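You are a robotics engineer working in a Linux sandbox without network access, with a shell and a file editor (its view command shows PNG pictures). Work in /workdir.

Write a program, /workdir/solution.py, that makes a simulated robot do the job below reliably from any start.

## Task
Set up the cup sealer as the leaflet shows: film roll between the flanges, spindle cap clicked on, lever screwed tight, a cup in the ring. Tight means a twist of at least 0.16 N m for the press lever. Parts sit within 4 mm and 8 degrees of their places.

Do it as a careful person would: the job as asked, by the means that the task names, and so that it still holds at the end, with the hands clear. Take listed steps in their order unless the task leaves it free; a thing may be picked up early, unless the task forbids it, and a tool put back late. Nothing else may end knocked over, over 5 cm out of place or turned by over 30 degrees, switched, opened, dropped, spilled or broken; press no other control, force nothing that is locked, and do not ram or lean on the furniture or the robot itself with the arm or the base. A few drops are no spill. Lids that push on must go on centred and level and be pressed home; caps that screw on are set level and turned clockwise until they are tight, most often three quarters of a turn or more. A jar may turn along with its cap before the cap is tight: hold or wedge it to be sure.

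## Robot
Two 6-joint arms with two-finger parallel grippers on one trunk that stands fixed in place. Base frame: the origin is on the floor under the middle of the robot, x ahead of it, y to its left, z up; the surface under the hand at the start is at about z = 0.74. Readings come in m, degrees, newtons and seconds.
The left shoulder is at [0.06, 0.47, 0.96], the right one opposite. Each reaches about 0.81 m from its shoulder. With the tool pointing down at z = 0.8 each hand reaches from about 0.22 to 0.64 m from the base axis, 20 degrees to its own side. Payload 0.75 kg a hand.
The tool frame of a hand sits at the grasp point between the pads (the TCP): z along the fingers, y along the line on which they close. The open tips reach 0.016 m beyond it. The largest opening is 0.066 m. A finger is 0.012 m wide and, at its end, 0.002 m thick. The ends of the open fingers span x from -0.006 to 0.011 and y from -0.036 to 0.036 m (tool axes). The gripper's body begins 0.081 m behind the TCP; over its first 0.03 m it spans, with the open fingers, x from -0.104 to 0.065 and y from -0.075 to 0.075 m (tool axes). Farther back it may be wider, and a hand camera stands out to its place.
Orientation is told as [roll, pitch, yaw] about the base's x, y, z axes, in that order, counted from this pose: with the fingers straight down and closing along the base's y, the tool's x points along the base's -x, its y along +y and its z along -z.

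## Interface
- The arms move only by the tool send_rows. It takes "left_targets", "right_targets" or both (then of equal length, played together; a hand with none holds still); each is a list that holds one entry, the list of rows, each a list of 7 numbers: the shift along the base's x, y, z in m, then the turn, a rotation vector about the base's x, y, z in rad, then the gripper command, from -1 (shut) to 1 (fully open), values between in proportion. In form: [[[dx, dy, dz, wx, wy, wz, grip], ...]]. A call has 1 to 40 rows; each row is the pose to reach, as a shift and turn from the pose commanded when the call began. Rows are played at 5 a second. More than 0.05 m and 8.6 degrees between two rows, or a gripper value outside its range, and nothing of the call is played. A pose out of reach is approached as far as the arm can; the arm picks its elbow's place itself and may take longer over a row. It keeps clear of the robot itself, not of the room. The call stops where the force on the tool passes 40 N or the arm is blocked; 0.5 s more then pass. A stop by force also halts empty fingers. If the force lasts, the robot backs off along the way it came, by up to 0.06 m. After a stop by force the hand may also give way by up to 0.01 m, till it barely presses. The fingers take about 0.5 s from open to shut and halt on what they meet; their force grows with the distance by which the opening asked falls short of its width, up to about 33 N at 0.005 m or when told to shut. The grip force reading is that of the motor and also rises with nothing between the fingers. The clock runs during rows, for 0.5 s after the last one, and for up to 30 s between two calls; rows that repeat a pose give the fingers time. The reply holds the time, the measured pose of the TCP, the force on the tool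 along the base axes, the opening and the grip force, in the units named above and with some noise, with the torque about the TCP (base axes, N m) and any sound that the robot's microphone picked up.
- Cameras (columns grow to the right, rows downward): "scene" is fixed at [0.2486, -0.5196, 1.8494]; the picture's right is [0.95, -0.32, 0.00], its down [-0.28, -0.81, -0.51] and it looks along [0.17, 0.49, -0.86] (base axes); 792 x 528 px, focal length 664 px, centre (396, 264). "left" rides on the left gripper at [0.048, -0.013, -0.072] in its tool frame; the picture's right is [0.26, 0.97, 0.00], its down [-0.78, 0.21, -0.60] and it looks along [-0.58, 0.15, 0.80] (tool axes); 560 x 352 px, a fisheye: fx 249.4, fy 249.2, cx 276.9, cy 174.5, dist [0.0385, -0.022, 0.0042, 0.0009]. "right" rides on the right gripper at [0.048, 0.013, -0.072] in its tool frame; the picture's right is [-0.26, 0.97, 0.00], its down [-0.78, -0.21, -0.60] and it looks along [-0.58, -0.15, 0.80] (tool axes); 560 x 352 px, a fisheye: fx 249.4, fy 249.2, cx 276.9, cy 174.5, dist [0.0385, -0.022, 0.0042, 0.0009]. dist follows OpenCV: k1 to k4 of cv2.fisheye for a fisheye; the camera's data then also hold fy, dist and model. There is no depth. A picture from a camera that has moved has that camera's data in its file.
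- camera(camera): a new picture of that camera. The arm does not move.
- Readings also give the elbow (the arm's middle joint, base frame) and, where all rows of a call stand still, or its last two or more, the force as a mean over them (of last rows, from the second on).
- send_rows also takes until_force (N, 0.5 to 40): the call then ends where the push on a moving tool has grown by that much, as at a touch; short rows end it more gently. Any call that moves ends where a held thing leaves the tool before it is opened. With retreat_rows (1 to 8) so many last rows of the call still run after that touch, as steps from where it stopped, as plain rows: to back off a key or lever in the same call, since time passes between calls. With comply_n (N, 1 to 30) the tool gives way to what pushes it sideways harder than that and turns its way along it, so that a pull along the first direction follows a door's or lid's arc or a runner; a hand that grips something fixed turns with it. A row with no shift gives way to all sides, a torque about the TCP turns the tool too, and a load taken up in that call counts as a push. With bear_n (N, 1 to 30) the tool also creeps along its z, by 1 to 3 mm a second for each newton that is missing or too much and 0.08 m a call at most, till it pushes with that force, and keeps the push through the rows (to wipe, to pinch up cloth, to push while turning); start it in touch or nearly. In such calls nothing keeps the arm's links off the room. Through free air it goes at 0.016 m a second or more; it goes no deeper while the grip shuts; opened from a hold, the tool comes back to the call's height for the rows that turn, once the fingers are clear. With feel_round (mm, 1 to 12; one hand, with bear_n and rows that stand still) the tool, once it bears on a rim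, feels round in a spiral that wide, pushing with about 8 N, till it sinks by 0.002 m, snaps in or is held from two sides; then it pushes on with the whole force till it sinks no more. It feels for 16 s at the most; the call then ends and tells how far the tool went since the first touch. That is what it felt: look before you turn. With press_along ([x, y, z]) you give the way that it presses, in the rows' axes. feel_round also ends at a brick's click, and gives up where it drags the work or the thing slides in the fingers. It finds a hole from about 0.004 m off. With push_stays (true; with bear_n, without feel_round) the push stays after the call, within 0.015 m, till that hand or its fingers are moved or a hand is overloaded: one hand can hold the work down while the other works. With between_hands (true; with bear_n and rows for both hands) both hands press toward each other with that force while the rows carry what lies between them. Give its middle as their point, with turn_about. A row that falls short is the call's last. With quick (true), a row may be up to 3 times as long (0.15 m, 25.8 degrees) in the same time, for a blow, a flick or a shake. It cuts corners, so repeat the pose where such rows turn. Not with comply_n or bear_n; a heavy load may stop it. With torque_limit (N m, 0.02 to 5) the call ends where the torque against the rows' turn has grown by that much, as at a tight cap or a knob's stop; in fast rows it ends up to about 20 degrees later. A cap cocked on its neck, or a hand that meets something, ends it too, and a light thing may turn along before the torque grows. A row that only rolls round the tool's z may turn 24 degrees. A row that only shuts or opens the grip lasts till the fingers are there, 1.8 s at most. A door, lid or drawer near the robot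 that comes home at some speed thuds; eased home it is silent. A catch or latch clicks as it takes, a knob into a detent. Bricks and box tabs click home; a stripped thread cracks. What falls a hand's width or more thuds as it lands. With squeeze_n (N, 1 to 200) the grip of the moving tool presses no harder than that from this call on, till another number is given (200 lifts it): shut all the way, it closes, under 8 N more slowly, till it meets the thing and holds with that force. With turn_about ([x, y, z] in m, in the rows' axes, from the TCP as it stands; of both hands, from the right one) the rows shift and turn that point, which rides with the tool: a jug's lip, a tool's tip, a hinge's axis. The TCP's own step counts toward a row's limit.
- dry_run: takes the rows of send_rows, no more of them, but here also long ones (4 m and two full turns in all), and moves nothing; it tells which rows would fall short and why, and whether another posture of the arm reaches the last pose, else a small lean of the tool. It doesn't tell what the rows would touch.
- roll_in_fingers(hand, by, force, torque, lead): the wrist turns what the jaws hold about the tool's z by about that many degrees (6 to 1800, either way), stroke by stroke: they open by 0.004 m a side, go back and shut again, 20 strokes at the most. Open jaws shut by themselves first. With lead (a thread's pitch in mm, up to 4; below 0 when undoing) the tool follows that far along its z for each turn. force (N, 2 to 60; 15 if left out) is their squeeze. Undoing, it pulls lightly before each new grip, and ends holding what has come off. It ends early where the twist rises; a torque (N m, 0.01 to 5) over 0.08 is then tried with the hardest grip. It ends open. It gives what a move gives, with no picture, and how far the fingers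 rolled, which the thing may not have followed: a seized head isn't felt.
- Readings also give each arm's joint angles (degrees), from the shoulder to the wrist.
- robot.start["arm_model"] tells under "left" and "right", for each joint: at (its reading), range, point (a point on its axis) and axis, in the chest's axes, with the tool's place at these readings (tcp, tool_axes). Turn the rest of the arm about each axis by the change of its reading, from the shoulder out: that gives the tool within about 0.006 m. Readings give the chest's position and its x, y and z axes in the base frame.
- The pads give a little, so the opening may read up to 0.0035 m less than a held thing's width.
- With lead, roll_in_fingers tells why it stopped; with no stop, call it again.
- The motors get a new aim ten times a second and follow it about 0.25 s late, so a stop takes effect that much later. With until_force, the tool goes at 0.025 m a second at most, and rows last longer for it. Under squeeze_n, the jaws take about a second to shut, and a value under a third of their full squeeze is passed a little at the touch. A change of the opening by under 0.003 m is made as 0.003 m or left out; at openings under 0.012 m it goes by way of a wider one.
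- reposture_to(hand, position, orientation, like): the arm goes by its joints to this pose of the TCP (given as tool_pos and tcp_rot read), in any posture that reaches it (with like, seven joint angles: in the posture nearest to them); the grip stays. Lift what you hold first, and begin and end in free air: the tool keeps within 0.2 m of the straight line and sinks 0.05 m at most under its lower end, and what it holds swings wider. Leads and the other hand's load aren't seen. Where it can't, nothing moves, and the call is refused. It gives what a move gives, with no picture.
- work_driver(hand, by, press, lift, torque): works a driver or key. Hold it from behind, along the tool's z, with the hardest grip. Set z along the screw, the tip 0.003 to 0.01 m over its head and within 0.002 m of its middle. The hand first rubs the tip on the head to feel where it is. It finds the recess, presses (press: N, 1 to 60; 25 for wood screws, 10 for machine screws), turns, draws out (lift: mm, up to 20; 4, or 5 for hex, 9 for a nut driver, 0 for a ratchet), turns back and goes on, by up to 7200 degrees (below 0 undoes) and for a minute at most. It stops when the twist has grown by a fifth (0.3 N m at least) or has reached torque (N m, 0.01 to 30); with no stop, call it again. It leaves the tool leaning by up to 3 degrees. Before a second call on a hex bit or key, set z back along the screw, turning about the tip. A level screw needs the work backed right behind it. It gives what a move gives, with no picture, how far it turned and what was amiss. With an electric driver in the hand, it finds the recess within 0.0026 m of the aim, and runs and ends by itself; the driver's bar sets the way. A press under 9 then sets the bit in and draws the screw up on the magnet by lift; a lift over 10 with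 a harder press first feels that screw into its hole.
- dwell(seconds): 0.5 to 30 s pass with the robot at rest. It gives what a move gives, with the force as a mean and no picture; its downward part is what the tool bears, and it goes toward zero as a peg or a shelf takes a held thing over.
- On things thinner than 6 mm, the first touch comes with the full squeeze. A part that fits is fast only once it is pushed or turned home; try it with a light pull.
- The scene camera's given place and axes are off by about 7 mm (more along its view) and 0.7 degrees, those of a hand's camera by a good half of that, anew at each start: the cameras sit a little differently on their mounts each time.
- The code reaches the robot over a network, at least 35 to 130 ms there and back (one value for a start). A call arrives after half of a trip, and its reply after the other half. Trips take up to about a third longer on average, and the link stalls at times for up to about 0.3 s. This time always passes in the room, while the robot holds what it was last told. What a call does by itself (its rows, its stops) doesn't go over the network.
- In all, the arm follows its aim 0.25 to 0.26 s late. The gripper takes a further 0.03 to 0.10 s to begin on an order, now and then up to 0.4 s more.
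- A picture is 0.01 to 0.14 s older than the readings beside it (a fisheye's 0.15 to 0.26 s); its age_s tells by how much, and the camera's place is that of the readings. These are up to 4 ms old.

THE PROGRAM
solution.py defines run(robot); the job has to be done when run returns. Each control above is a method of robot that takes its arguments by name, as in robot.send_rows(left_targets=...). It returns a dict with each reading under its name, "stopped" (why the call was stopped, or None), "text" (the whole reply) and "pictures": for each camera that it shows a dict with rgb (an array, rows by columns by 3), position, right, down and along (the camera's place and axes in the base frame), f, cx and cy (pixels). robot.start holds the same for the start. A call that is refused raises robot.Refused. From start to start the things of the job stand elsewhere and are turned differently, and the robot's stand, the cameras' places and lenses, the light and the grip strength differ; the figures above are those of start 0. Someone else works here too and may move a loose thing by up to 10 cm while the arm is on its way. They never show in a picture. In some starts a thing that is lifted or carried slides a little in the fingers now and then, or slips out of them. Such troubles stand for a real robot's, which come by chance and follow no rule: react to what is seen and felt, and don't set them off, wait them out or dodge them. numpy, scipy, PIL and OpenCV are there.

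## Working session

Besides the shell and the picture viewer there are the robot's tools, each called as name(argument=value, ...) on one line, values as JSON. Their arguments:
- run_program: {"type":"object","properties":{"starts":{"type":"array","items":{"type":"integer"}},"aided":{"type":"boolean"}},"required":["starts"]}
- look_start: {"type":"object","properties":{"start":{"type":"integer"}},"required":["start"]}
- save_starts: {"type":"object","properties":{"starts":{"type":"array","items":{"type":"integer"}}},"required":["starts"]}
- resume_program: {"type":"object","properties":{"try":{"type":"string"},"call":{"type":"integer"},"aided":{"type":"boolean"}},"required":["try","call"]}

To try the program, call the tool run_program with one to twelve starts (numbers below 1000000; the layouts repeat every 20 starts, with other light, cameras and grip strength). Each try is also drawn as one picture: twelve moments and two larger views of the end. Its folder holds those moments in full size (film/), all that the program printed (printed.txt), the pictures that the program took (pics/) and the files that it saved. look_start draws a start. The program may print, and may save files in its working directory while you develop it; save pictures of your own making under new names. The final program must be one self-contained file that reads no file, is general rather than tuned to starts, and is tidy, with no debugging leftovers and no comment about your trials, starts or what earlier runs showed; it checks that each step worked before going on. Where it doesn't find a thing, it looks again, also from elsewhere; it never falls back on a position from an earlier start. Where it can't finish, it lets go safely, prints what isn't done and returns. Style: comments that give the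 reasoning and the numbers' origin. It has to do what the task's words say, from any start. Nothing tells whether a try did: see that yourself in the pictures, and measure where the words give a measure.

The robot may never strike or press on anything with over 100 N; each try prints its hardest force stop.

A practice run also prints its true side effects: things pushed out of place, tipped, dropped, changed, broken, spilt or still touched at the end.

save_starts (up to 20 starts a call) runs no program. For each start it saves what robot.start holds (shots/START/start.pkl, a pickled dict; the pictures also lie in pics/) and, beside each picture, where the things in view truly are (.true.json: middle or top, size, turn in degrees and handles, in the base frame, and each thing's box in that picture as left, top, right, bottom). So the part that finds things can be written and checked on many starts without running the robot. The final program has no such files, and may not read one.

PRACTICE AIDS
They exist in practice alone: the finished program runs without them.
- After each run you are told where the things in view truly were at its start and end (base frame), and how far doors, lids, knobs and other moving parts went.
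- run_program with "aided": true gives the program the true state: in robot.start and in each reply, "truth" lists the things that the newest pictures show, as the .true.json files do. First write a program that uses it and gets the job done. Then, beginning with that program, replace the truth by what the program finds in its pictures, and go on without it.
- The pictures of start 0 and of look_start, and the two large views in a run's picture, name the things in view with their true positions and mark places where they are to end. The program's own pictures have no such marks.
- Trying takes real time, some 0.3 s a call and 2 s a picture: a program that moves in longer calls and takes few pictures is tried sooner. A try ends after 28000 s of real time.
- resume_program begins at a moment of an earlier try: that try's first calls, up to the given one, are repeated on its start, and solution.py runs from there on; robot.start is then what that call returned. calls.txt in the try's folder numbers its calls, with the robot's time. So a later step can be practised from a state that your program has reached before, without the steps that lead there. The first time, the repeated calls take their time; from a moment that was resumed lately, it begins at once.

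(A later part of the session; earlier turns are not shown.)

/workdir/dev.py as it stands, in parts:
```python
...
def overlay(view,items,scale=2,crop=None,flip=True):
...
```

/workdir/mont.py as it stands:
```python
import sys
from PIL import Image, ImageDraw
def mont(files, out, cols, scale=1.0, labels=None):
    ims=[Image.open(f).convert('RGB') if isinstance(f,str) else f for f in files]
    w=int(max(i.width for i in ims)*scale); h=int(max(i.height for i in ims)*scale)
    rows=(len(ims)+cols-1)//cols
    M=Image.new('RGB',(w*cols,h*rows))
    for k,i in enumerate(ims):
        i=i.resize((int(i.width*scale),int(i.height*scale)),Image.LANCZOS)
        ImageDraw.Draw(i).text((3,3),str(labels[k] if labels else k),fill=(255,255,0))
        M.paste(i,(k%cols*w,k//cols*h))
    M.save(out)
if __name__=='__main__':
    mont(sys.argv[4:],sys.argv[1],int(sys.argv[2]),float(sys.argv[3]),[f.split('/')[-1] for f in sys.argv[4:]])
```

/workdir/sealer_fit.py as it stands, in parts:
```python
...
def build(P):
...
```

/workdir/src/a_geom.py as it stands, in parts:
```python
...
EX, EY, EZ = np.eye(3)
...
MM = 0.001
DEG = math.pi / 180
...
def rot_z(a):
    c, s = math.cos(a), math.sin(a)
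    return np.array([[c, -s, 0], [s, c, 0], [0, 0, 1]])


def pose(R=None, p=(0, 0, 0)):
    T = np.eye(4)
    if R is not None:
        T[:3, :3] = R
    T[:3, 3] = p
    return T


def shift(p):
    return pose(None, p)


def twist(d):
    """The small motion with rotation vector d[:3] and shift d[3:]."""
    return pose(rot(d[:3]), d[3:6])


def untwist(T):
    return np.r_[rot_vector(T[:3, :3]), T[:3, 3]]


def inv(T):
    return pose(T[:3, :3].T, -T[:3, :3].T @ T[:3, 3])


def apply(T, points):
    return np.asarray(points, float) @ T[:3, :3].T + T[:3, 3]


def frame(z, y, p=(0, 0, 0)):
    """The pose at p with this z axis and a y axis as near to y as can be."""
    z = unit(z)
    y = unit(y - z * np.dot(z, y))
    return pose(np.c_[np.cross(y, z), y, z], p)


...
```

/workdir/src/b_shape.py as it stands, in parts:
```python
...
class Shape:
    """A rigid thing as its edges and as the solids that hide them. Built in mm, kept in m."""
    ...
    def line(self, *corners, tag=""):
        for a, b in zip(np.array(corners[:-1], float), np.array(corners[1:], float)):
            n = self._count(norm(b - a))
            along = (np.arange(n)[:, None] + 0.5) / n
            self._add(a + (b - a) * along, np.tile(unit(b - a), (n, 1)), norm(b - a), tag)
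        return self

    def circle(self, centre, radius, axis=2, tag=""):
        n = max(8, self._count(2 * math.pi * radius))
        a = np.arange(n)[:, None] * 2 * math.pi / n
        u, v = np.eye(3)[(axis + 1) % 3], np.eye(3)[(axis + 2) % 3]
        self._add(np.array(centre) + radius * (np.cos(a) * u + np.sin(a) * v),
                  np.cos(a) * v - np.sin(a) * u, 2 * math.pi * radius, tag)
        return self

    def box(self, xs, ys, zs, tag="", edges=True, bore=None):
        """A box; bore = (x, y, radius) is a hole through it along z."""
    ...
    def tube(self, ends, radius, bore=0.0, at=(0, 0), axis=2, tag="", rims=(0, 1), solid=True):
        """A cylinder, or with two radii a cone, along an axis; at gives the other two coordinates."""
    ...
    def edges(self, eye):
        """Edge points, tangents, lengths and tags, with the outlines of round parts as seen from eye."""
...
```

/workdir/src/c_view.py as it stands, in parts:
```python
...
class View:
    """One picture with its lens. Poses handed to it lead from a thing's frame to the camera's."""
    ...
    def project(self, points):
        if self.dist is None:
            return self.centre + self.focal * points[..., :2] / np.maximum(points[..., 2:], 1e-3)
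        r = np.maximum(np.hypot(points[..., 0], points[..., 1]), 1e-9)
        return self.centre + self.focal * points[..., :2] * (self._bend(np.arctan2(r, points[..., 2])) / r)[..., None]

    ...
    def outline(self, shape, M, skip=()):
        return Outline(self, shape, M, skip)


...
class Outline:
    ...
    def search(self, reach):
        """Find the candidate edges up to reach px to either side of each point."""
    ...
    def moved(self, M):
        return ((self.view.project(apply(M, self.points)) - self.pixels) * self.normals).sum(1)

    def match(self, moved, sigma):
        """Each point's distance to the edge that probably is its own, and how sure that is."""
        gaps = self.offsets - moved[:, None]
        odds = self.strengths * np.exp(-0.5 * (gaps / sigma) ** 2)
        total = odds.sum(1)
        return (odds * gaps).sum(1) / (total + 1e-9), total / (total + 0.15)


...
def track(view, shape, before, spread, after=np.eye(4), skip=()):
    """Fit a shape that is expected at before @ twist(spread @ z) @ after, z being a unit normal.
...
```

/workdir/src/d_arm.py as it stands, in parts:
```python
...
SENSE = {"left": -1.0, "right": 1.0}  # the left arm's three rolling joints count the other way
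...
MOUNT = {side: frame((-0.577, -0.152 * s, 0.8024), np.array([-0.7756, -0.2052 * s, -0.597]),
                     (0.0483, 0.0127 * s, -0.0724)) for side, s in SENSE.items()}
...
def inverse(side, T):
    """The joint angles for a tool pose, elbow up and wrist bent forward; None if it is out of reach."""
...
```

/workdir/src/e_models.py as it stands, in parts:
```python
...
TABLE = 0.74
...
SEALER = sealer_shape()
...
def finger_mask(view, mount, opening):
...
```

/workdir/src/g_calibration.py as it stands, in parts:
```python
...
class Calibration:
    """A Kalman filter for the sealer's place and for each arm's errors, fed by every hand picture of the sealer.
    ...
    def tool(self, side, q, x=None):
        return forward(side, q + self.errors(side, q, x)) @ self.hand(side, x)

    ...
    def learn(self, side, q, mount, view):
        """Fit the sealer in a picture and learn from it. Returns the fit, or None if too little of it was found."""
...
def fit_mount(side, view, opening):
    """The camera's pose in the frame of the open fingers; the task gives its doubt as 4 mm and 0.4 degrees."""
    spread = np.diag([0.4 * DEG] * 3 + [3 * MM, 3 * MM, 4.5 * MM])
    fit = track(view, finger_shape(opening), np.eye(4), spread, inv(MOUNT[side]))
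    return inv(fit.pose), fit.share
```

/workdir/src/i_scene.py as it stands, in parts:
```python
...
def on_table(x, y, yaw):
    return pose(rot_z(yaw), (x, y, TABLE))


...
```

```bash
cd /workdir; grep -v "miss" runs/007_start8/printed.txt | head -32; cat > t.py <<'E'
from dev import *
D=pickle.load(open('runs/007_start8/log.pkl','rb')); L=D['log']
k=[i for i,l in enumerate(L) if l['side']=='left' and l['tag'] not in('cal','survey')]
mont([Image.fromarray(L[i]['pic']['rgb']).rotate(180) for i in k],'tmp/a.png',4,.85,k)
E
python3 t.py
```

```text
cal right [38. -4. 99. 28. 62. -1.] 0.66 681 1.6 [0.23 0.06 0.49] [ 2.3  1.1 -1.1]
no view cal
cal right [  34.   -7.  130.   56.   22. -112.] 0.70 578 1.6 [-0.28 -0.14  0.12] [0.1 1.4 1.2]
survey right [  52.   -6.  116.  -22.   49. -144.] 0.71 396 1.8 [ 0.25 -0.67  0.11] [ 0.8  0.7 -0.4]
survey right [  33.   15.   88.  -19.   55. -152.] 0.79  81 1.5 [-0.08  0.22 -0.  ] [ 0.8  0.3 -0.7]
survey right [ 24.   4. 104. -28.  79. -86.] none [0. 0. 0.] [0. 0. 0.]
orange flange right [ 40.  21. 100. -44.  49. -77.] 0.70 153 0.4 [-0.   -0.03  0.01] [ 0.1 -0.1 -0.3]
orange flange right [ 26.  23. 100.  -8.  41. -69.] 0.66 187 1.2 [-0.01  0.05 -0.16] [ 0.3 -0.   0.4]
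orange flange right [35. 27. 86. -6. 61. 60.] none [0. 0. 0.] [0. 0. 0.]
orange flange right [ 26.  34.  72. -17.  82. -41.] 0.73  61 0.5 [ 0.07  0.01 -0.02] [0.3 0.  0.1]
orange flange right [ 11.  24.  92.   8.  61. -55.] 0.68  53 0.5 [ 0.06 -0.02 -0.05] [ 0.2 -0.1  0. ]
orange flange right [27. 27. 84. -8. 65. 54.] 0.71  44 0.5 [ 0.08  0.01 -0.  ] [-0.2 -0.  -0.2]
film roll right [37. 26. 94. 13. 70.  1.] 0.68 179 1.3 [ 0.   -0.09 -0.08] [ 0.5 -0.5 -0.7]
film roll right [ 33.  18. 108.  15.  54. -52.] 0.69 438 0.8 [-0.07  0.1   0.  ] [ 0.1 -0.1  0.2]
film roll right [ 51.  17. 109.  -8.  48.  60.] 0.65 133 2.7 [ 0.14  0.2  -0.11] [-0.3 -1.  -1. ]
spindle cap right [ 16.  32.  94. -38.  54. -58.] none [0. 0. 0.] [0. 0. 0.]
spindle cap right [  1.  28.  97.   1.  45. -60.] none [0. 0. 0.] [0. 0. 0.]
spindle cap right [  7.  26. 103.  -4.  34.  77.] none [0. 0. 0.] [0. 0. 0.]
friction [[ 0.04 -0.1   0.02 -0.02  0.07 -0.07]
 [ 0.   -0.12 -0.12 -0.23 -0.11 -0.04]
 [ 0.16  0.95  0.35  0.13  0.26  0.16]]
cal left [ 36.  -5. 100.  31.  62.   0.] 0.68 706 1.4 [-0.32 -0.2  -0.15] [-0.9  2.3  0.5]
no view cal
cal left [  32.   -7.  130.   55.   25. -108.] 0.70 623 2.1 [-0.32  0.32  0.1 ] [-0.9 -1.  -1. ]
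survey left [  51.  -11.  120.  -20.   49. -150.] 0.78 342 2.6 [0.45 0.58 0.34] [0.2 2.9 0.1]
survey left [  37.   -0.  115.  -33.   31. -152.] 0.73 299 1.1 [-0.02  0.05 -0.03] [-0.1 -0.6  0.5]
survey left [  31.   28.   75.  -29.   43. -151.] 0.77  67 1.1 [-0.11 -0.06  0.12] [0.  0.4 0.6]
survey left [  15.   20.   81.  -28.   73. -115.] none [0. 0. 0.] [0. 0. 0.]
survey left [ 16.   8.  96.  -8. 102. -31.] 0.46  41 0.7 [ 0.01  0.1  -0.05] [0.1 0.3 0.1]
steel roller left [  30.   39.   75.  -39.   33. -123.] 0.80  49 1.4 [-0.04 -0.03  0.15] [0.2 1.  0.4]
steel roller left [25. 46. 56.  7. 59. 47.] 0.74  49 0.3 [-0.01  0.02  0.03] [ 0.1 -0.3  0.1]
steel roller left [   9.   52.   54.   27.   60. -109.] 0.61 114 2.6 [ 0.06 -0.06  0.26] [-1.2  0.5  1.1]
```

View /workdir/tmp/a.png

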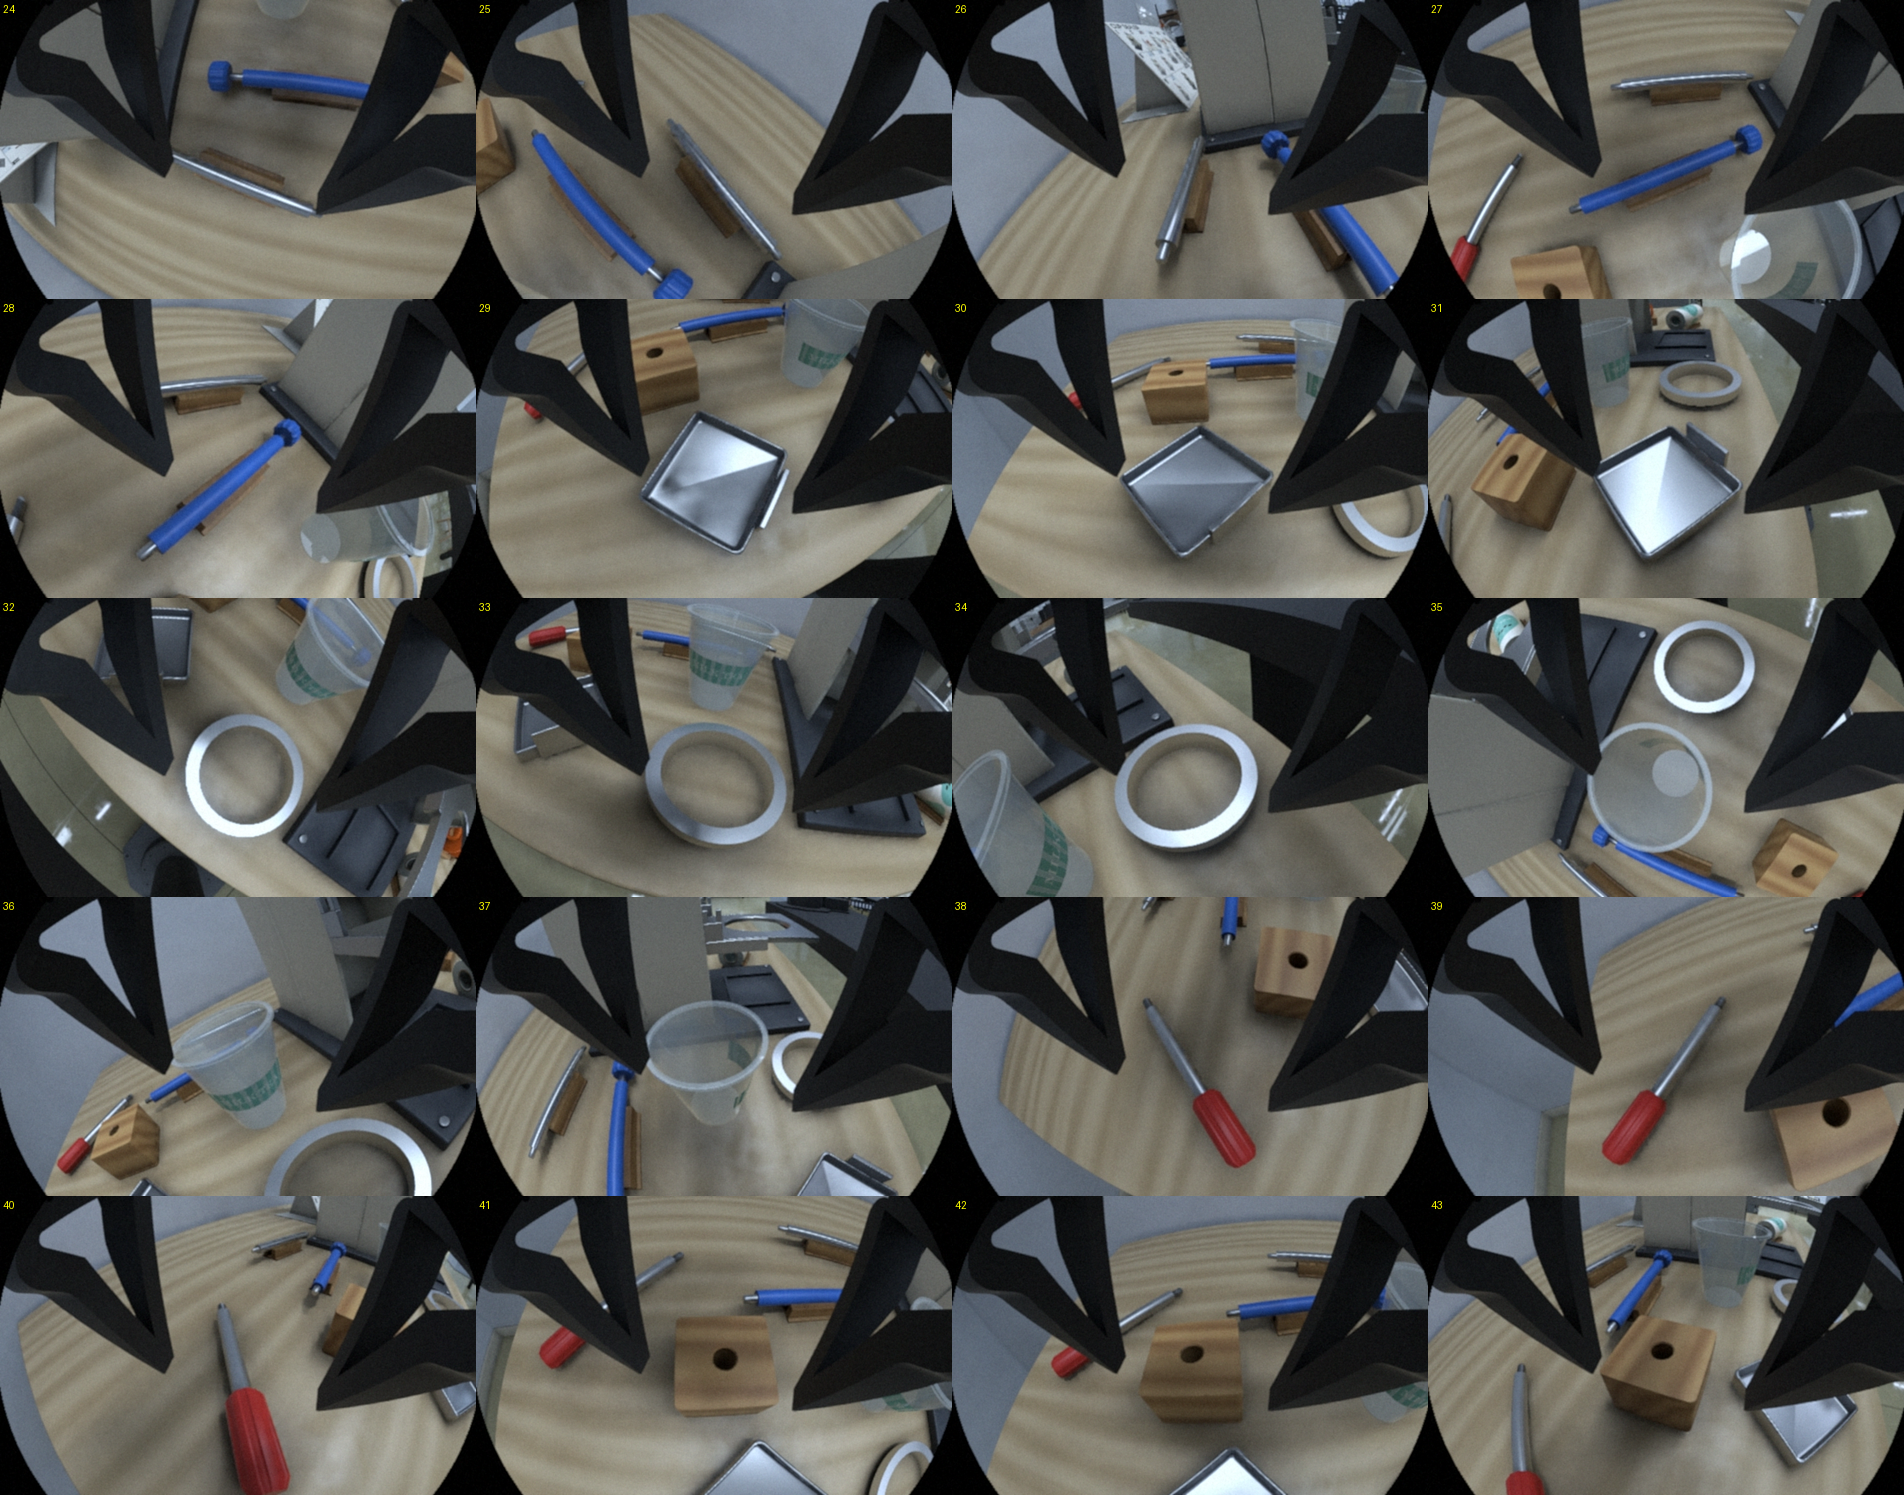

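```bash
cd /workdir && cat > t.py <<'E'
from dev import *
D=pickle.load(open('runs/007_start8/log.pkl','rb')); L=D['log']
def crop(i,x,y,w):
    k=i-24; x=(x-k%4*476)/.85; y=(y-k//4*299.2)/.85
    return Image.fromarray(L[i]['pic']['rgb']).rotate(180).crop((x-w,y-w,x+w,y+w)).resize((400,400),Image.BICUBIC)
mont([crop(29,735,490,80),crop(31,1690,470,80),crop(33,560,740,60),crop(31,1700,385,60),crop(25,650,260,55),crop(26,1170,230,50),crop(39,1700,1020,45),crop(39,1635,1125,60),crop(36,220,1060,85),crop(28,170,530,50),crop(40,230,1330,45),crop(33,735,660,70)],'tmp/a.png',4)
for t in D['truth']: print(t['name'],t['centre'],t['size'],t['yaw'],t['tilt'])
E
python3 t.py
```

```text
orange flange [0.525, -0.235, 0.788] [0.088, 0.088, 0.02] 105.0 92
orange flange [0.547, -0.314, 0.788] [0.088, 0.088, 0.02] 105.0 92
film roll [0.377, -0.178, 0.776] [0.057, 0.057, 0.13] 155.0 90
steel roller [0.674, 0.198, 0.766] [0.016, 0.016, 0.182] 104.0 90
blue winder [0.568, 0.255, 0.766] [0.03, 0.03, 0.2] 95.0 90
drip pan [0.365, 0.356, 0.756] [0.1, 0.099, 0.032] -47.0 0
cup ring [0.337, 0.186, 0.75] [0.112, 0.112, 0.02] -92.0 0
plastic cup [0.466, 0.208, 0.792] [0.096, 0.096, 0.105] -93.0 0
spindle cap [0.56, -0.443, 0.768] [0.038, 0.038, 0.027] -71.0 89
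press lever [0.576, 0.487, 0.753] [0.03, 0.03, 0.2] -44.0 87
roll rest [0.377, -0.177, 0.746] [0.1, 0.056, 0.012] -111.0 0
flange rest [0.536, -0.275, 0.753] [0.12, 0.104, 0.027] -75.0 0
lever block [0.49, 0.38, 0.765] [0.07, 0.07, 0.05] -90.0 0
leaflet [0.747, -0.344, 0.873] [0.42, 0.193, 0.265] -99.0 0
cap rest [0.559, -0.443, 0.746] [0.04, 0.044, 0.012] -71.0 0
winder rest [0.568, 0.259, 0.75] [0.09, 0.034, 0.02] -85.0 0
roller rest [0.674, 0.198, 0.75] [0.09, 0.034, 0.02] -100.0 0
```

View /workdir/tmp/a.png

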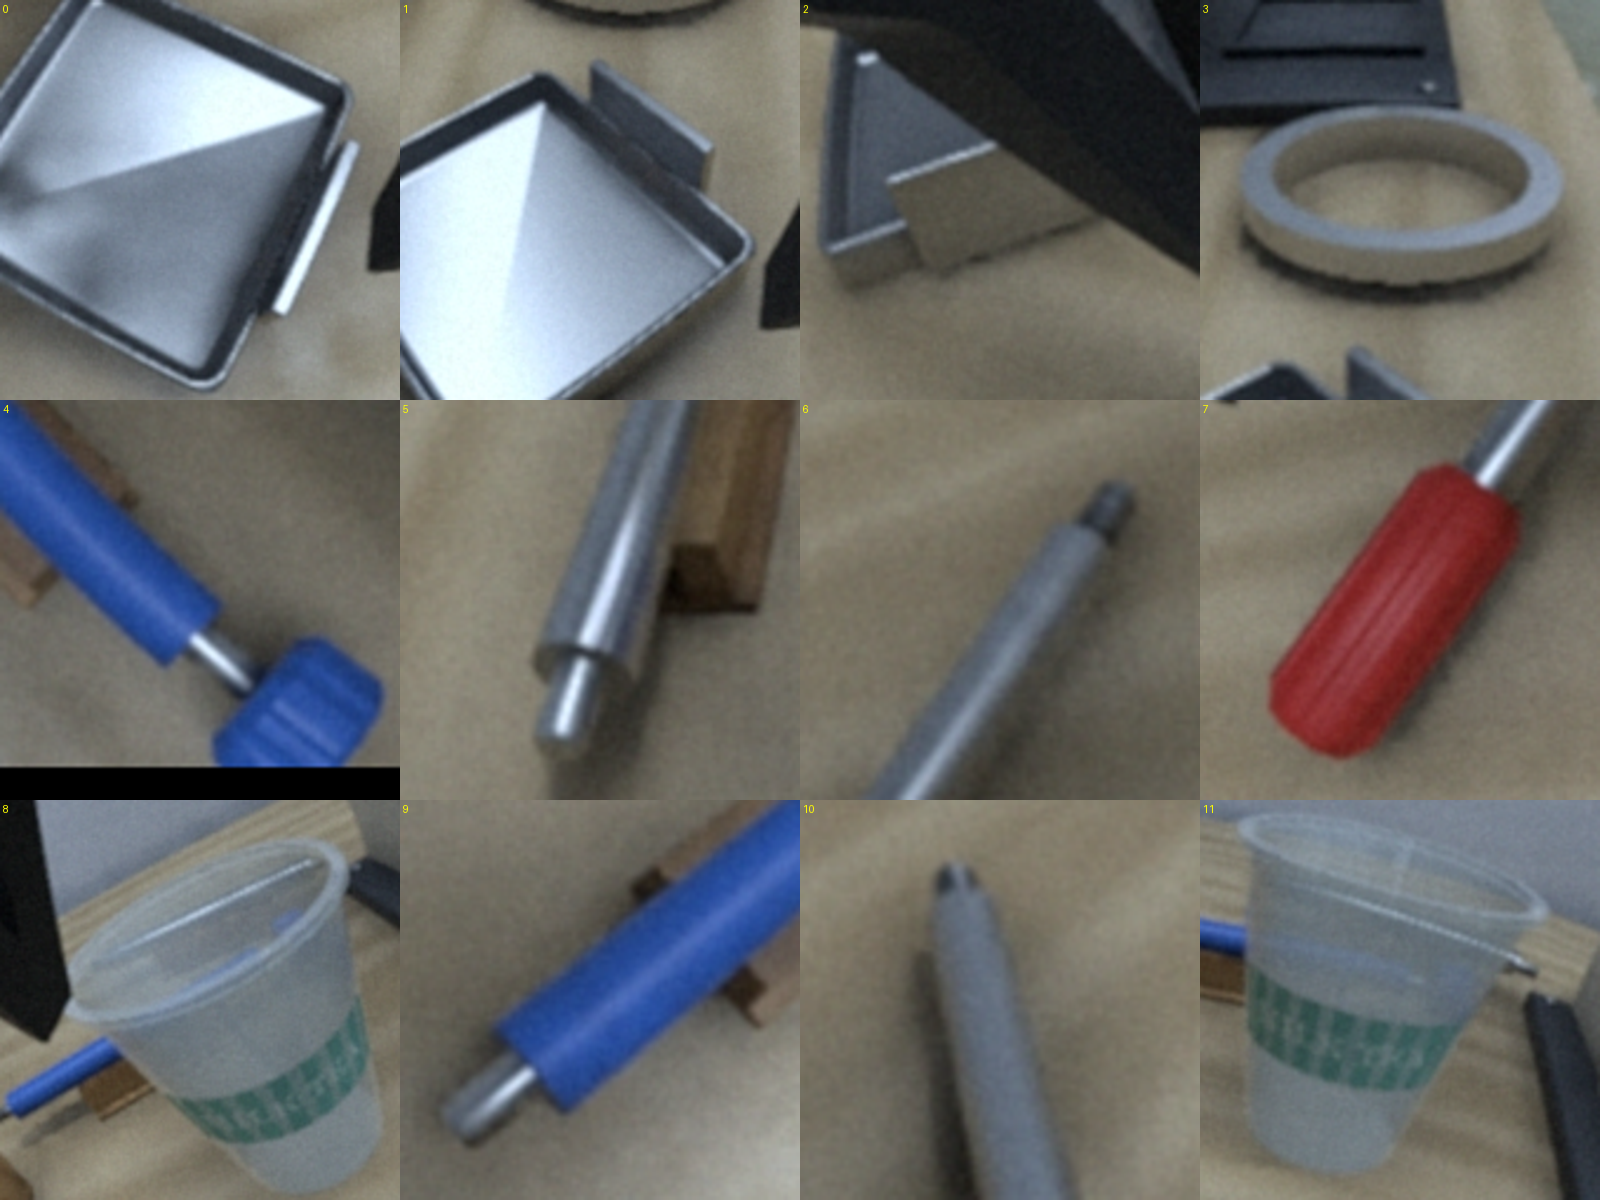

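```bash
cd /workdir && cat > partfit.py <<'E'
from dev import *
def load(run):
    D=pickle.load(open(f'runs/{run}/log.pkl','rb')); V=[]
    S=pose(rot_z(D['cal'][2]),(*D['cal'][:2],TABLE))
    cal=Calibration(0,0,0); cal.x=D['cal']; cal.P=D['P']
    for l in D['log']:
        v=View(l['pic']); v.usable&=~finger_mask(v,l['mount'],l['opening']); v.tag=l['tag']; v.side=l['side']
        v.pose=cal.tool(l['side'],l['read'])@l['mount']; v.blockers=[(SEALER,inv(v.pose)@S)]; V.append(v)
    return D,V,S
def fit_part(build,P,views,T,fixed=(),reaches=(7,5,4,3,2,2),sig=3.0,tsig=(.02,.02,.02,.004,.004,.004)):
    names=[n for n in P if n not in fixed]; P=dict(P); P0=dict(P); T0=T.copy(); N=[np.eye(4) for v in views]
    for reach in reaches:
        S=build(P); Sp=[build({**P,n:P[n]+1e-4}) for n in names]; k0=len(names); n=k0+6+6*len(views); data=[]
        for vi,v in enumerate(views):
            M=N[vi]@inv(v.pose)@T; o=v.outline(S,M)
            if len(o.points)<5: continue
            o.search(reach+1); eye=inv(M)[:3,3]; J=np.zeros((len(o.points),k0+12))
            for k,s in enumerate(Sp):
                pts=s.edges(eye)[0]
                if len(pts)==len(S.edges(eye)[0]): J[:,k]=((v.project(apply(M,pts[o.index]))-o.pixels)*o.normals).sum(1)/1e-4
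            for k in range(6): J[:,k0+k]=o.moved(M@twist(1e-6*np.eye(6)[k]))/1e-6; J[:,k0+6+k]=o.moved(twist(1e-6*np.eye(6)[k])@M)/1e-6
            data.append((vi,o,J,np.r_[np.arange(k0+6),k0+6+6*vi+np.arange(6)]))
        x=np.zeros(n); pw=1/np.r_[[sig]*k0,tsig,np.tile([.12*DEG]*3+[.5*MM]*3,len(views))]**2
        x0=np.r_[[P0[m]-P[m] for m in names],untwist(inv(T)@T0),np.concatenate([-untwist(a) for a in N])]
        for sg in np.maximum(np.array([.6,.5,.4,.4])*reach,.8):
            H=np.diag(pw);g=pw*(x0-x)
            for vi,o,J,ix in data:
                gap,sure=o.match(J@x[ix],sg); w=o.weights*o.trust*sure/1.0**2
                H[np.ix_(ix,ix)]+=J.T@(J*w[:,None]); g[ix]+=J.T@(w*gap)
            x+=np.linalg.solve(H,g)
        for k,m in enumerate(names): P[m]+=x[k]
        T=T@twist(x[k0:k0+6]); N=[twist(x[k0+6+6*i:][:6])@a for i,a in enumerate(N)]
    sd=np.sqrt(np.diag(np.linalg.inv(H)))
    print(' '.join(f'{m}={P[m]:.1f}({sd[k]:.1f})' for k,m in enumerate(names)),'| at',(T[:3,3]*1000).round(1),T[:3,2].round(3))
    print('   share',[round(float((o.match(J@x[ix],1)[1]*o.weights).sum()/o.weights.sum()),2) for vi,o,J,ix in data])
    return [overlay(v,[(build(P),a@inv(v.pose)@T)],4,'auto').resize((330,330),Image.LANCZOS) for v,a in zip(views,N)]
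def lying(c,yaw,pitch=0): return frame((math.cos(yaw*DEG),math.sin(yaw*DEG),math.tan(pitch*DEG)),EZ,c)
E
cat > t.py <<'E'
from partfit import *
D,V,S=load('007_start8'); ims=[]
def vs(*k): return [V[i] for i in k]
def roller(P): return Shape(1.5).tube((-P['b'],P['b']),P['r']).tube((P['b'],P['e']),P['a'],rims=(1,)).tube((-P['e'],-P['b']),P['a'],rims=(0,))
ims+=fit_part(roller,dict(b=77,r=8,e=91,a=4),vs(24,25,26,27,28,37),lying((.674,.198,.766),80),tsig=(.05,.05,.01,.004,.004,.004))[:4]
def winder(P): return Shape(1.5).tube((-P['b'],P['b']),P['r']).tube((P['b'],P['e']),P['a'],rims=(1,)).tube((P['k1'],-P['b']),P['a'],rims=()).tube((P['k0'],P['k1']),P['kr'])
ims+=fit_part(winder,dict(b=75,r=9,e=91,a=4,k1=-91,k0=-109,kr=15),vs(24,25,27,28,26,35,37),lying((.567,.264,.766),95),tsig=(.05,.05,.01,.004,.004,.004))[:4]
def lever(P): return Shape(1.5).tube((0,P['s']),P['a'],rims=(0,)).tube((P['s'],P['h']),P['r'],rims=(0,)).tube((P['h'],P['h']+P['c']),(P['r0'],P['R']),rims=(0,)).tube((P['h']+P['c'],P['e']-P['c']),P['R'],rims=()).tube((P['e']-P['c'],P['e']),(P['R'],P['r0']),rims=(1,))
T=lying((.576,.487,.753),46,3)@shift((0,0,-.1))
fit=track(V[38],lever(dict(s=11,a=5,h=125,r=7,c=5,r0=11,R=15,e=200)),inv(V[38].pose)@T,np.diag([.02,.4,.001,.03,.002,.01])); print(fit.share)
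best=max(((track(V[38],lever(dict(s=11,a=5,h=125,r=7,c=5,r0=11,R=15,e=200)),inv(V[38].pose)@lying((.576,.487,.753),y,3),np.diag([.02,.15,.001,.004,.002,.004]),shift((0,0,-.1))),y) for y in range(0,360,20)),key=lambda a:a[0].share); print(best[0].share,best[1])
ims+=fit_part(lever,dict(s=11,a=5,h=125,r=7,c=5,r0=11,R=15,e=200),vs(38,39,40,41,42),V[38].pose@best[0].pose)[:4]
def ring(P): return Shape(1.5).tube((P['l'],P['h']),P['R'],bore=P['r']).tube((0,P['l']),P['s'],bore=P['r'],rims=(0,))
def ring(P): return Shape(1.5).tube((P['l'],P['h']),P['R'],bore=P['r'],rims=(1,)).circle((0,0,P['l']),P['R']).tube((0,P['l']),P['s'],bore=P['r'],rims=(0,))
ims+=fit_part(ring,dict(l=7,h=20,R=56,r=45,s=49),vs(32,33,34,31,35,36),on_table(.337,.186,0),tsig=(.002,.002,.001,.004,.004,.001))[:4]
def cup(P): return Shape(1.5).tube((0,P['l']),(P['r0'],P['r1']),rims=(0,),solid=False).tube((P['l'],P['h']),P['R'],rims=(1,),solid=False).circle((0,0,P['h']),P['ri'])
ims+=fit_part(cup,dict(l=102,h=105,R=48,ri=44,r0=29,r1=45),vs(35,36,37,33,32,29),on_table(.466,.208,0),tsig=(.002,.002,.001,.004,.004,.001))[:4]
def pan(P):
    s=Shape(1.5); x0,x1,y,h,t=P['x0'],P['x1'],P['y'],P['h'],P['t']
    s.box((x0,x1),(-y,y),(0,P['f']),edges=False)
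    for xs,ys in (((x0,x0+t),(-y,y)),((x1-t,x1),(-y,y)),((x0,x1),(-y,-y+t)),((x0,x1),(y-t,y))): s.box(xs,ys,(0,h),edges=False)
    for d,z in ((0,0),(0,h),(t,h),(t,P['f'])): s.line((x0+d,-y+d,z),(x1-d,-y+d,z),(x1-d,y-d,z),(x0+d,y-d,z),(x0+d,-y+d,z))
    return s.box((P['t0'],P['t1']),(-P['w'],P['w']),(P['tz'],P['H']))
P=dict(x0=-46.5,x1=49.5,y=50,h=14,t=1.5,f=1.5,t0=-49.5,t1=-46.5,w=25,tz=2,H=32)
best=max(((track(V[29],pan(P),inv(V[29].pose)@on_table(.365,.356,y*DEG),np.diag([.005,.005,.05,.003,.003,.001])),y) for y in (43,133,223,313)),key=lambda a:a[0].share); print(best[0].share,best[1])
ims+=fit_part(pan,P,vs(29,30,31,33,32,43),V[29].pose@best[0].pose,fixed=('x1',),tsig=(.003,.003,.03,.004,.004,.001))[:4]
mont(ims,'tmp/a.png',6)
E
python3 t.py
```

```text
b=78.4(0.6) r=4.3(0.1) e=87.5(0.6) a=4.6(0.2) | at [667.3 196.8 775.8] [ 0.217  0.976 -0.034]
   share [0.61, 0.66, 0.45, 0.64, 0.69, 0.61]
b=76.9(0.3) r=7.9(0.1) e=90.9(2.9) a=4.0(2.9) k1=-90.2(0.4) k0=-107.8(0.4) kr=12.5(0.2) | at [569.3 258.5 762. ] [-0.106  0.993 -0.044]
   share [0.74, 0.61, 0.49, 0.44, 0.47, 0.55, 0.55]
0.12076219479620791
0.6530980704572871 140
s=12.8(1.2) a=2.4(0.3) h=127.0(1.1) r=6.2(0.1) c=6.4(0.5) r0=10.0(0.3) R=14.5(0.1) e=198.8(1.1) | at [654.4 414.  741.7] [-0.723  0.684  0.096]
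   share [0.69, 0.53, 0.72, 0.6, 0.68]
l=8.9(0.3) h=20.4(0.2) R=56.6(0.1) r=45.3(0.1) s=45.4(0.1) | at [341.8 183.7 739.5] [-0.  0.  1.]
   share [0.68, 0.7, 0.76, 0.8, 0.8, 0.71]
l=102.0(3.0) h=104.0(0.3) R=48.6(0.1) ri=48.6(0.1) r0=28.4(0.1) r1=45.1(0.5) | at [470.5 204.1 740. ] [-0.002 -0.001  1.   ]
   share [0.84, 0.7, 0.75, 0.66, 0.67, 0.67]
0.7239269875777999 43
x0=-40.6(0.2) y=48.1(0.1) h=17.9(0.5) t=0.0(0.1) f=1.5(3.0) t0=-46.3(0.3) t1=-46.3(0.3) w=24.5(0.2) tz=2.0(3.0) H=31.4(0.5) | at [369.  351.3 737. ] [0.008 0.001 1.   ]
   share [0.78, 0.79, 0.79, 0.74, 0.83, 0.8]
```

View /workdir/tmp/a.png

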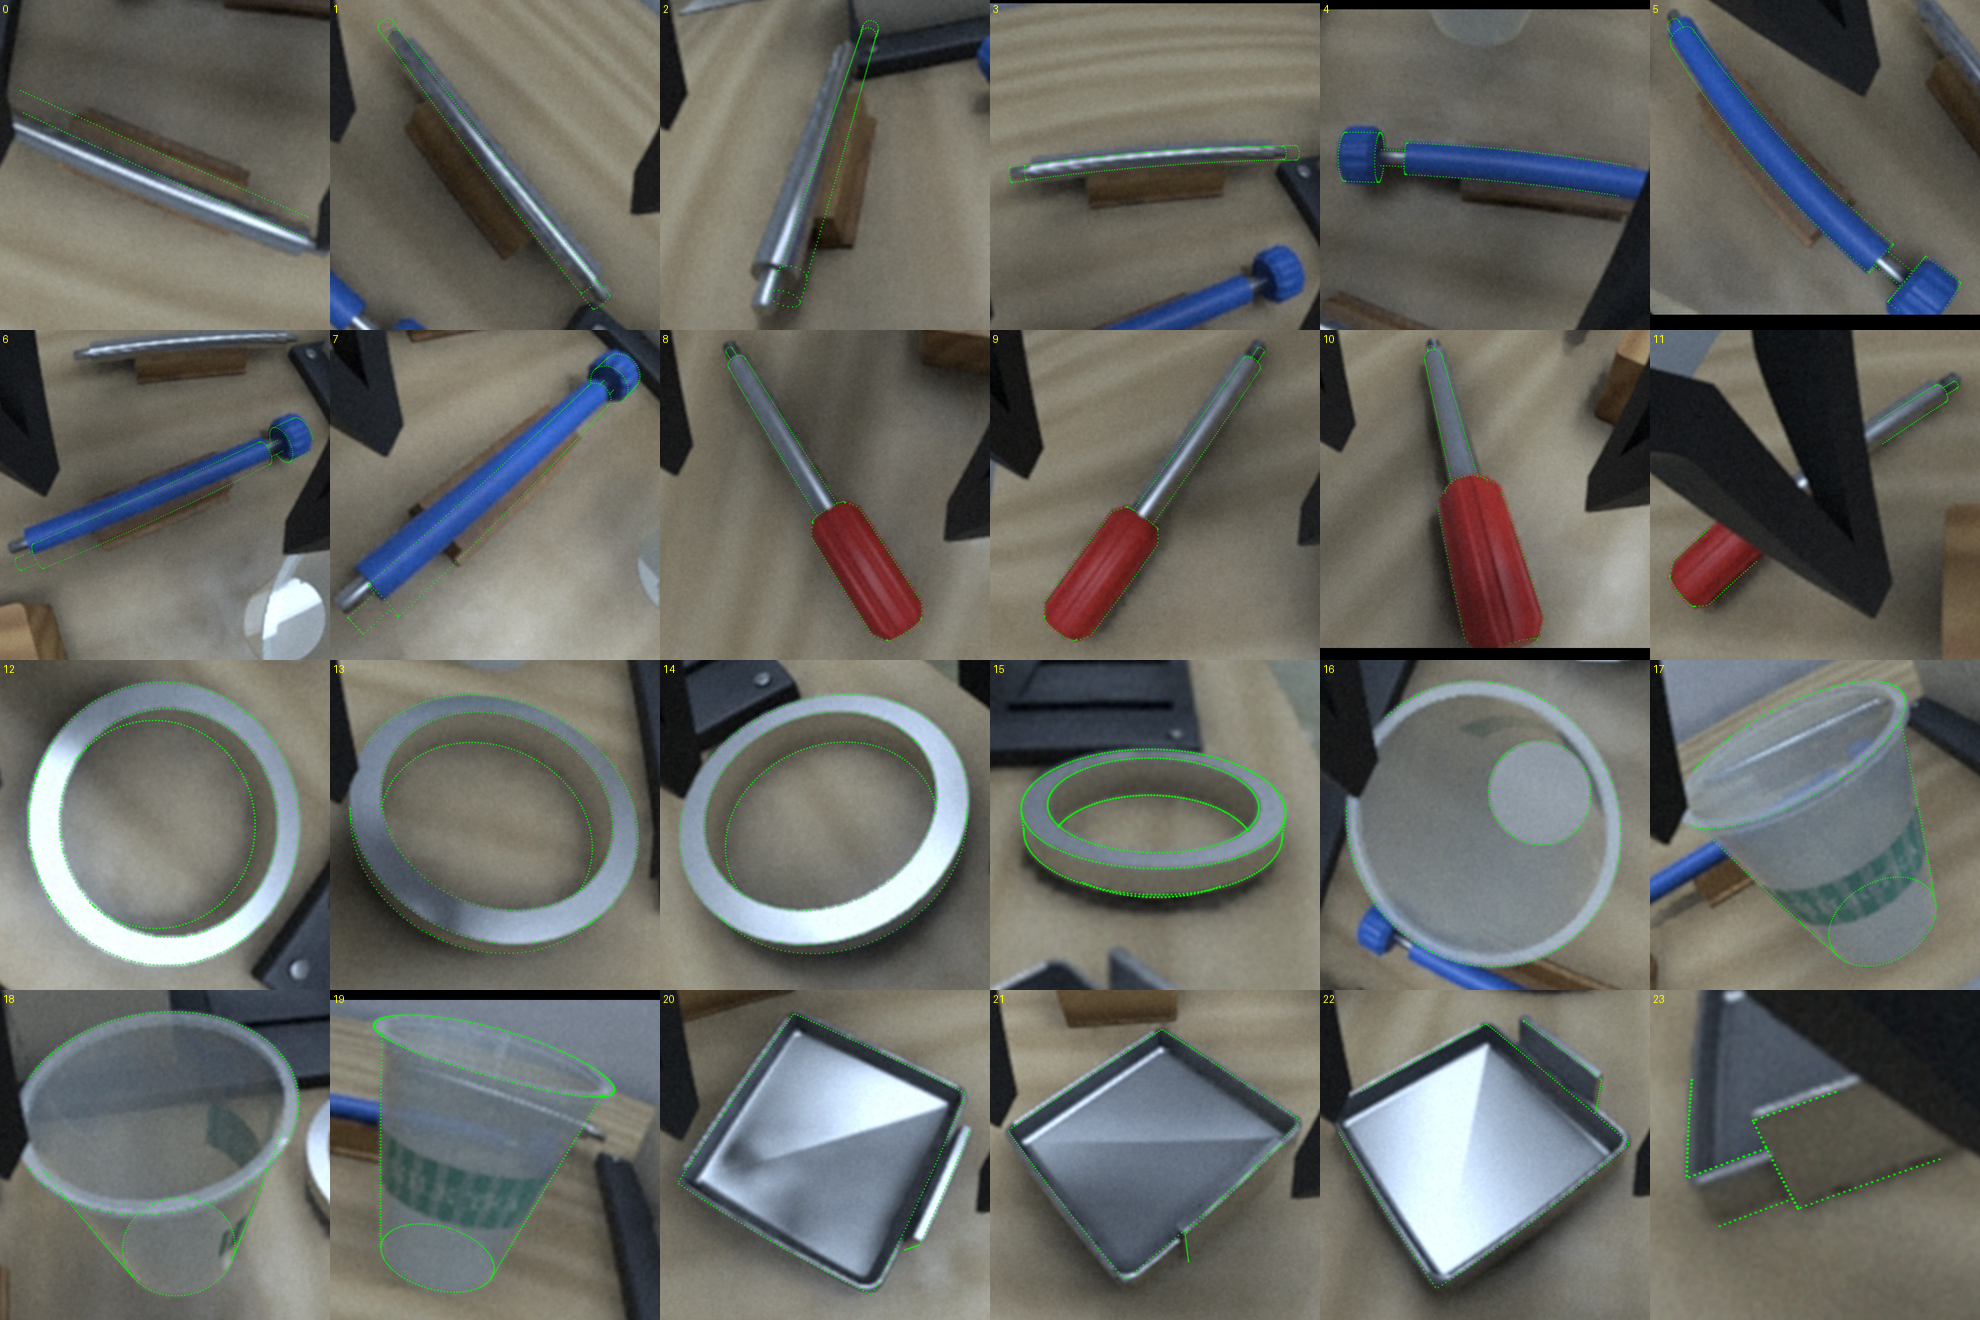

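```bash
cd /workdir && cat > sealer_fit2.py <<'E'
from partfit import *
import dev
def sealer(P,sp=3.0):
    g=type('G',(),P)
    s = Shape(sp).box((-g.bx, g.bx), (-g.by, g.by), (0, g.bz), "base")
    s.box((g.face, g.back), (-g.outer, g.outer), (g.brow, g.top), edges=False)
    s.box((66, g.back), (-g.outer, g.outer), (g.bz, g.top), edges=False)
    s.line((g.face, -g.inner, g.brow), (g.face, g.inner, g.brow), (g.face, g.inner, g.top), (g.face, -g.inner, g.top), (g.face, -g.inner, g.brow),
           tag="body").line((g.back, -g.outer, g.top), (g.back, g.outer, g.top), tag="body")
    for side in (-1, 1):
        ys = (side * g.inner, side * g.outer)
        s.circle((-g.sx, side * g.sy, g.bz+1), g.sr, tag="base").circle((g.sx, side * g.sy, g.bz+1), g.sr, tag="base")
        s.box((g.front, g.back), ys, (g.bz, g.top), edges=False)
        s.line(*[(x, ys[1], z) for x, z in ((g.front, g.bz), (g.back, g.bz), (g.back, g.top), (g.front, g.top), (g.front, g.bz))],tag="body")
        s.line(*[(x, ys[0], z) for x, z in ((66, g.bz), (g.front, g.bz), (g.front, g.top), (g.face, g.top))], tag="body")
        s.box((g.gx, g.front), ys, (g.gz, g.tt), "guide")
        for (x, floor), foot in (((g.lx,g.lz), g.tt), ((g.ux,g.uz), g.top)):
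            s.box((x - g.fw, x + g.fw), ys, (foot, floor), "fork")
            for prong in (-1, 1):
                s.box((x + prong * g.sw, x + prong * g.fw), ys, (floor, floor + g.ph), "fork")
        s.box((g.rf, g.rb), (side * g.ri, side * g.ro), (g.bz, g.rz), "rail")
    s.box((g.rb, g.rb + 3), (-g.ro, g.ro), (g.bz, g.rz), "rail")
    s.box((g.p0, g.p1), (g.inner, g.outer), (g.top, g.pz), "plate")
    s.tube((g.tip, g.inner), g.r, at=(g.px, g.pzz), axis=1, tag="spindle")
    s.tube((g.top, g.bt), g.br, at=(g.bxx, 0), tag="boss").circle((g.bxx, 0, g.bt), g.hr, tag="socket")
    s.box((g.t0, g.t1), (-g.ty, g.ty), (g.tb, g.tt), "tray", bore=(g.hx, 0, g.R))
    return s.circle((g.hx, 0, g.tt), g.R, tag="hole").circle((g.hx, 0, g.tb), g.R, tag="hole")
P0=dict(bx=174,by=109.5,bz=12.5,face=-14.3,back=162.8,outer=84.3,inner=79.2,brow=189,top=241.7,front=-29.6,sx=160,sy=97.4,sr=3.8,gx=-104.2,gz=119.9,tt=135,tb=128,lx=-40,lz=157.4,ux=-4.4,uz=265,fw=10.2,sw=4.8,ph=15.2,rf=-159.6,rb=-62.4,ri=52.2,ro=55.2,rz=17.8,p0=101.2,p1=159.1,pz=341.3,tip=-107.4,r=11.7,px=129.8,pzz=312.6,bt=265.1,br=13.5,bxx=43.5,hr=5.3,t0=-178.4,t1=-24.6,ty=78.8,hx=-112.9,R=51)
def recal(logs,shape,place):
    dev.SEALER=shape; globals()['SEALER']=shape
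    cal=Calibration(*place); V=[]
    for l in logs:
        v=View(l['pic']); v.usable&=~finger_mask(v,l['mount'],l['opening']); v.tag=l['tag']; v.fit=cal.learn(l['side'],l['read'],l['mount'],v); V.append(v)
    res=[]
    for l,v in zip(logs,V):
        v.pose=cal.tool(l['side'],l['read'])@l['mount']
        if v.fit and v.fit.support>200: res.append(untwist(inv(v.pose)@cal.sealer()@inv(v.fit.pose)))
    res=np.array(res); print('rms',(res[:,:3].std(0)/DEG).round(3),(res[:,3:].std(0)/MM).round(2),'off',(cal.x[3:9]/DEG).round(2),(cal.x[21:27]/DEG).round(2),cal.x[:3])
    return cal,V
def logs004():
    log=pickle.load(open('runs/004_start0/log.pkl','rb'))[:34]; d=pickle.load(open('shots/0/start.pkl','rb')); out=[]
    mount={s:fit_mount(s,View(d['pictures'][s]),.0659)[0] for s in SENSE}
    for tag,side,rep,cam in log:
        pic=cam['pictures'][side]; out.append(dict(tag=tag,side=side,pic=pic,mount=mount[side],opening=.0659,read=inverse(side,View(pic).given@inv(MOUNT[side]))))
    return out
if __name__=='__main__':
    D=pickle.load(open('runs/007_start8/log.pkl','rb')); L4=logs004()
    def ring(P): return Shape(1.5).tube((P['l'],P['h']),P['R'],bore=P['r'],rims=(1,)).circle((0,0,P['l']),P['R']).circle((0,0,0),P['r'])
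    for k in (1.006,1.012,1.018):
        P={n:v/k for n,v in P0.items()}; print('k',k)
        cal,V=recal(D['log'],sealer(P),(.485,0,0))
        fit_part(ring,dict(l=8,h=20,R=56,r=45),[V[i] for i in (32,33,34,31,35,36)],on_table(.338,.186,0),tsig=(.002,.002,.001,.004,.004,.002))
        cal,V=recal(L4,sealer(P),(.433,.1,0))
        fit_part(ring,dict(l=8,h=20,R=56,r=45),[V[i] for i in (30,31,25,26,33)],on_table(.308,.321,0),tsig=(.002,.002,.001,.004,.004,.002))
E
python3 sealer_fit2.py
```

```text
k 1.006
rms [0.087 0.107 0.081] [0.82 0.67 0.41] off [-0.65 -0.11 -0.3   3.84 -2.07 -0.21] [-0.58 -0.47  0.43  0.91 -0.96  0.43] [ 0.4875 -0.0043 -0.0079]
l=8.7(0.3) h=20.2(0.2) R=56.4(0.2) r=45.2(0.1) | at [341.3 182.4 738.9] [-0.     0.001  1.   ]
   share [0.75, 0.74, 0.78, 0.8, 0.82, 0.75]
rms [0.117 0.107 0.091] [0.93 0.66 0.41] off [-0.31  0.14 -0.27  0.5   0.51 -0.65] [-0.22 -0.05 -0.24  1.4   0.21 -2.61] [0.4332 0.1011 0.0009]
l=0.9(0.5) h=0.9(0.4) R=57.2(0.1) r=45.8(0.1) | at [305.3 321.2 754.5] [0. 0. 1.]
   share [0.85, 0.86, 0.85, 0.86, 0.85]
k 1.012
rms [0.105 0.115 0.084] [1.07 0.84 0.5 ] off [-0.47  0.05 -0.65  3.88 -2.13 -0.18] [-0.45 -0.31  0.27  0.93 -1.06  0.52] [ 0.4864 -0.0045 -0.0086]
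l=-0.9(0.3) h=20.2(0.2) R=56.2(0.2) r=44.9(0.1) | at [341.  181.2 738.6] [0.    0.001 1.   ]
   share [0.74, 0.71, 0.73, 0.79, 0.78, 0.75]
rms [0.13  0.135 0.093] [1.31 0.81 0.62] off [-0.19  0.3  -0.23  0.49  0.41 -0.6 ] [-0.26  0.02 -0.49  1.44  0.12 -2.7 ] [0.4334 0.1002 0.0007]
l=0.5(0.4) h=0.5(0.3) R=57.1(0.1) r=45.7(0.1) | at [306.  320.3 752.6] [ 0. -0.  1.]
   share [0.85, 0.86, 0.85, 0.86, 0.85]
k 1.018
rms [0.139 0.133 0.108] [1.29 1.02 0.54] off [-0.33  0.3  -1.02  3.95 -2.18 -0.22] [-0.32 -0.14  0.09  0.97 -1.15  0.59] [ 0.4853 -0.0047 -0.0095]
l=-1.0(0.3) h=20.1(0.2) R=56.0(0.2) r=44.8(0.1) | at [340.8 180.  738.1] [0.    0.001 1.   ]
   share [0.74, 0.71, 0.73, 0.79, 0.78, 0.75]
rms [0.142 0.171 0.103] [1.74 1.   0.79] off [-0.14  0.31 -0.52  0.5   0.37 -0.62] [-0.24  0.16 -0.82  1.47  0.02 -2.74] [0.4333 0.1    0.0005]
l=0.4(0.4) h=0.5(0.3) R=57.0(0.1) r=45.6(0.1) | at [306.4 319.5 751.3] [ 0. -0.  1.]
   share [0.85, 0.86, 0.85, 0.86, 0.85]
```

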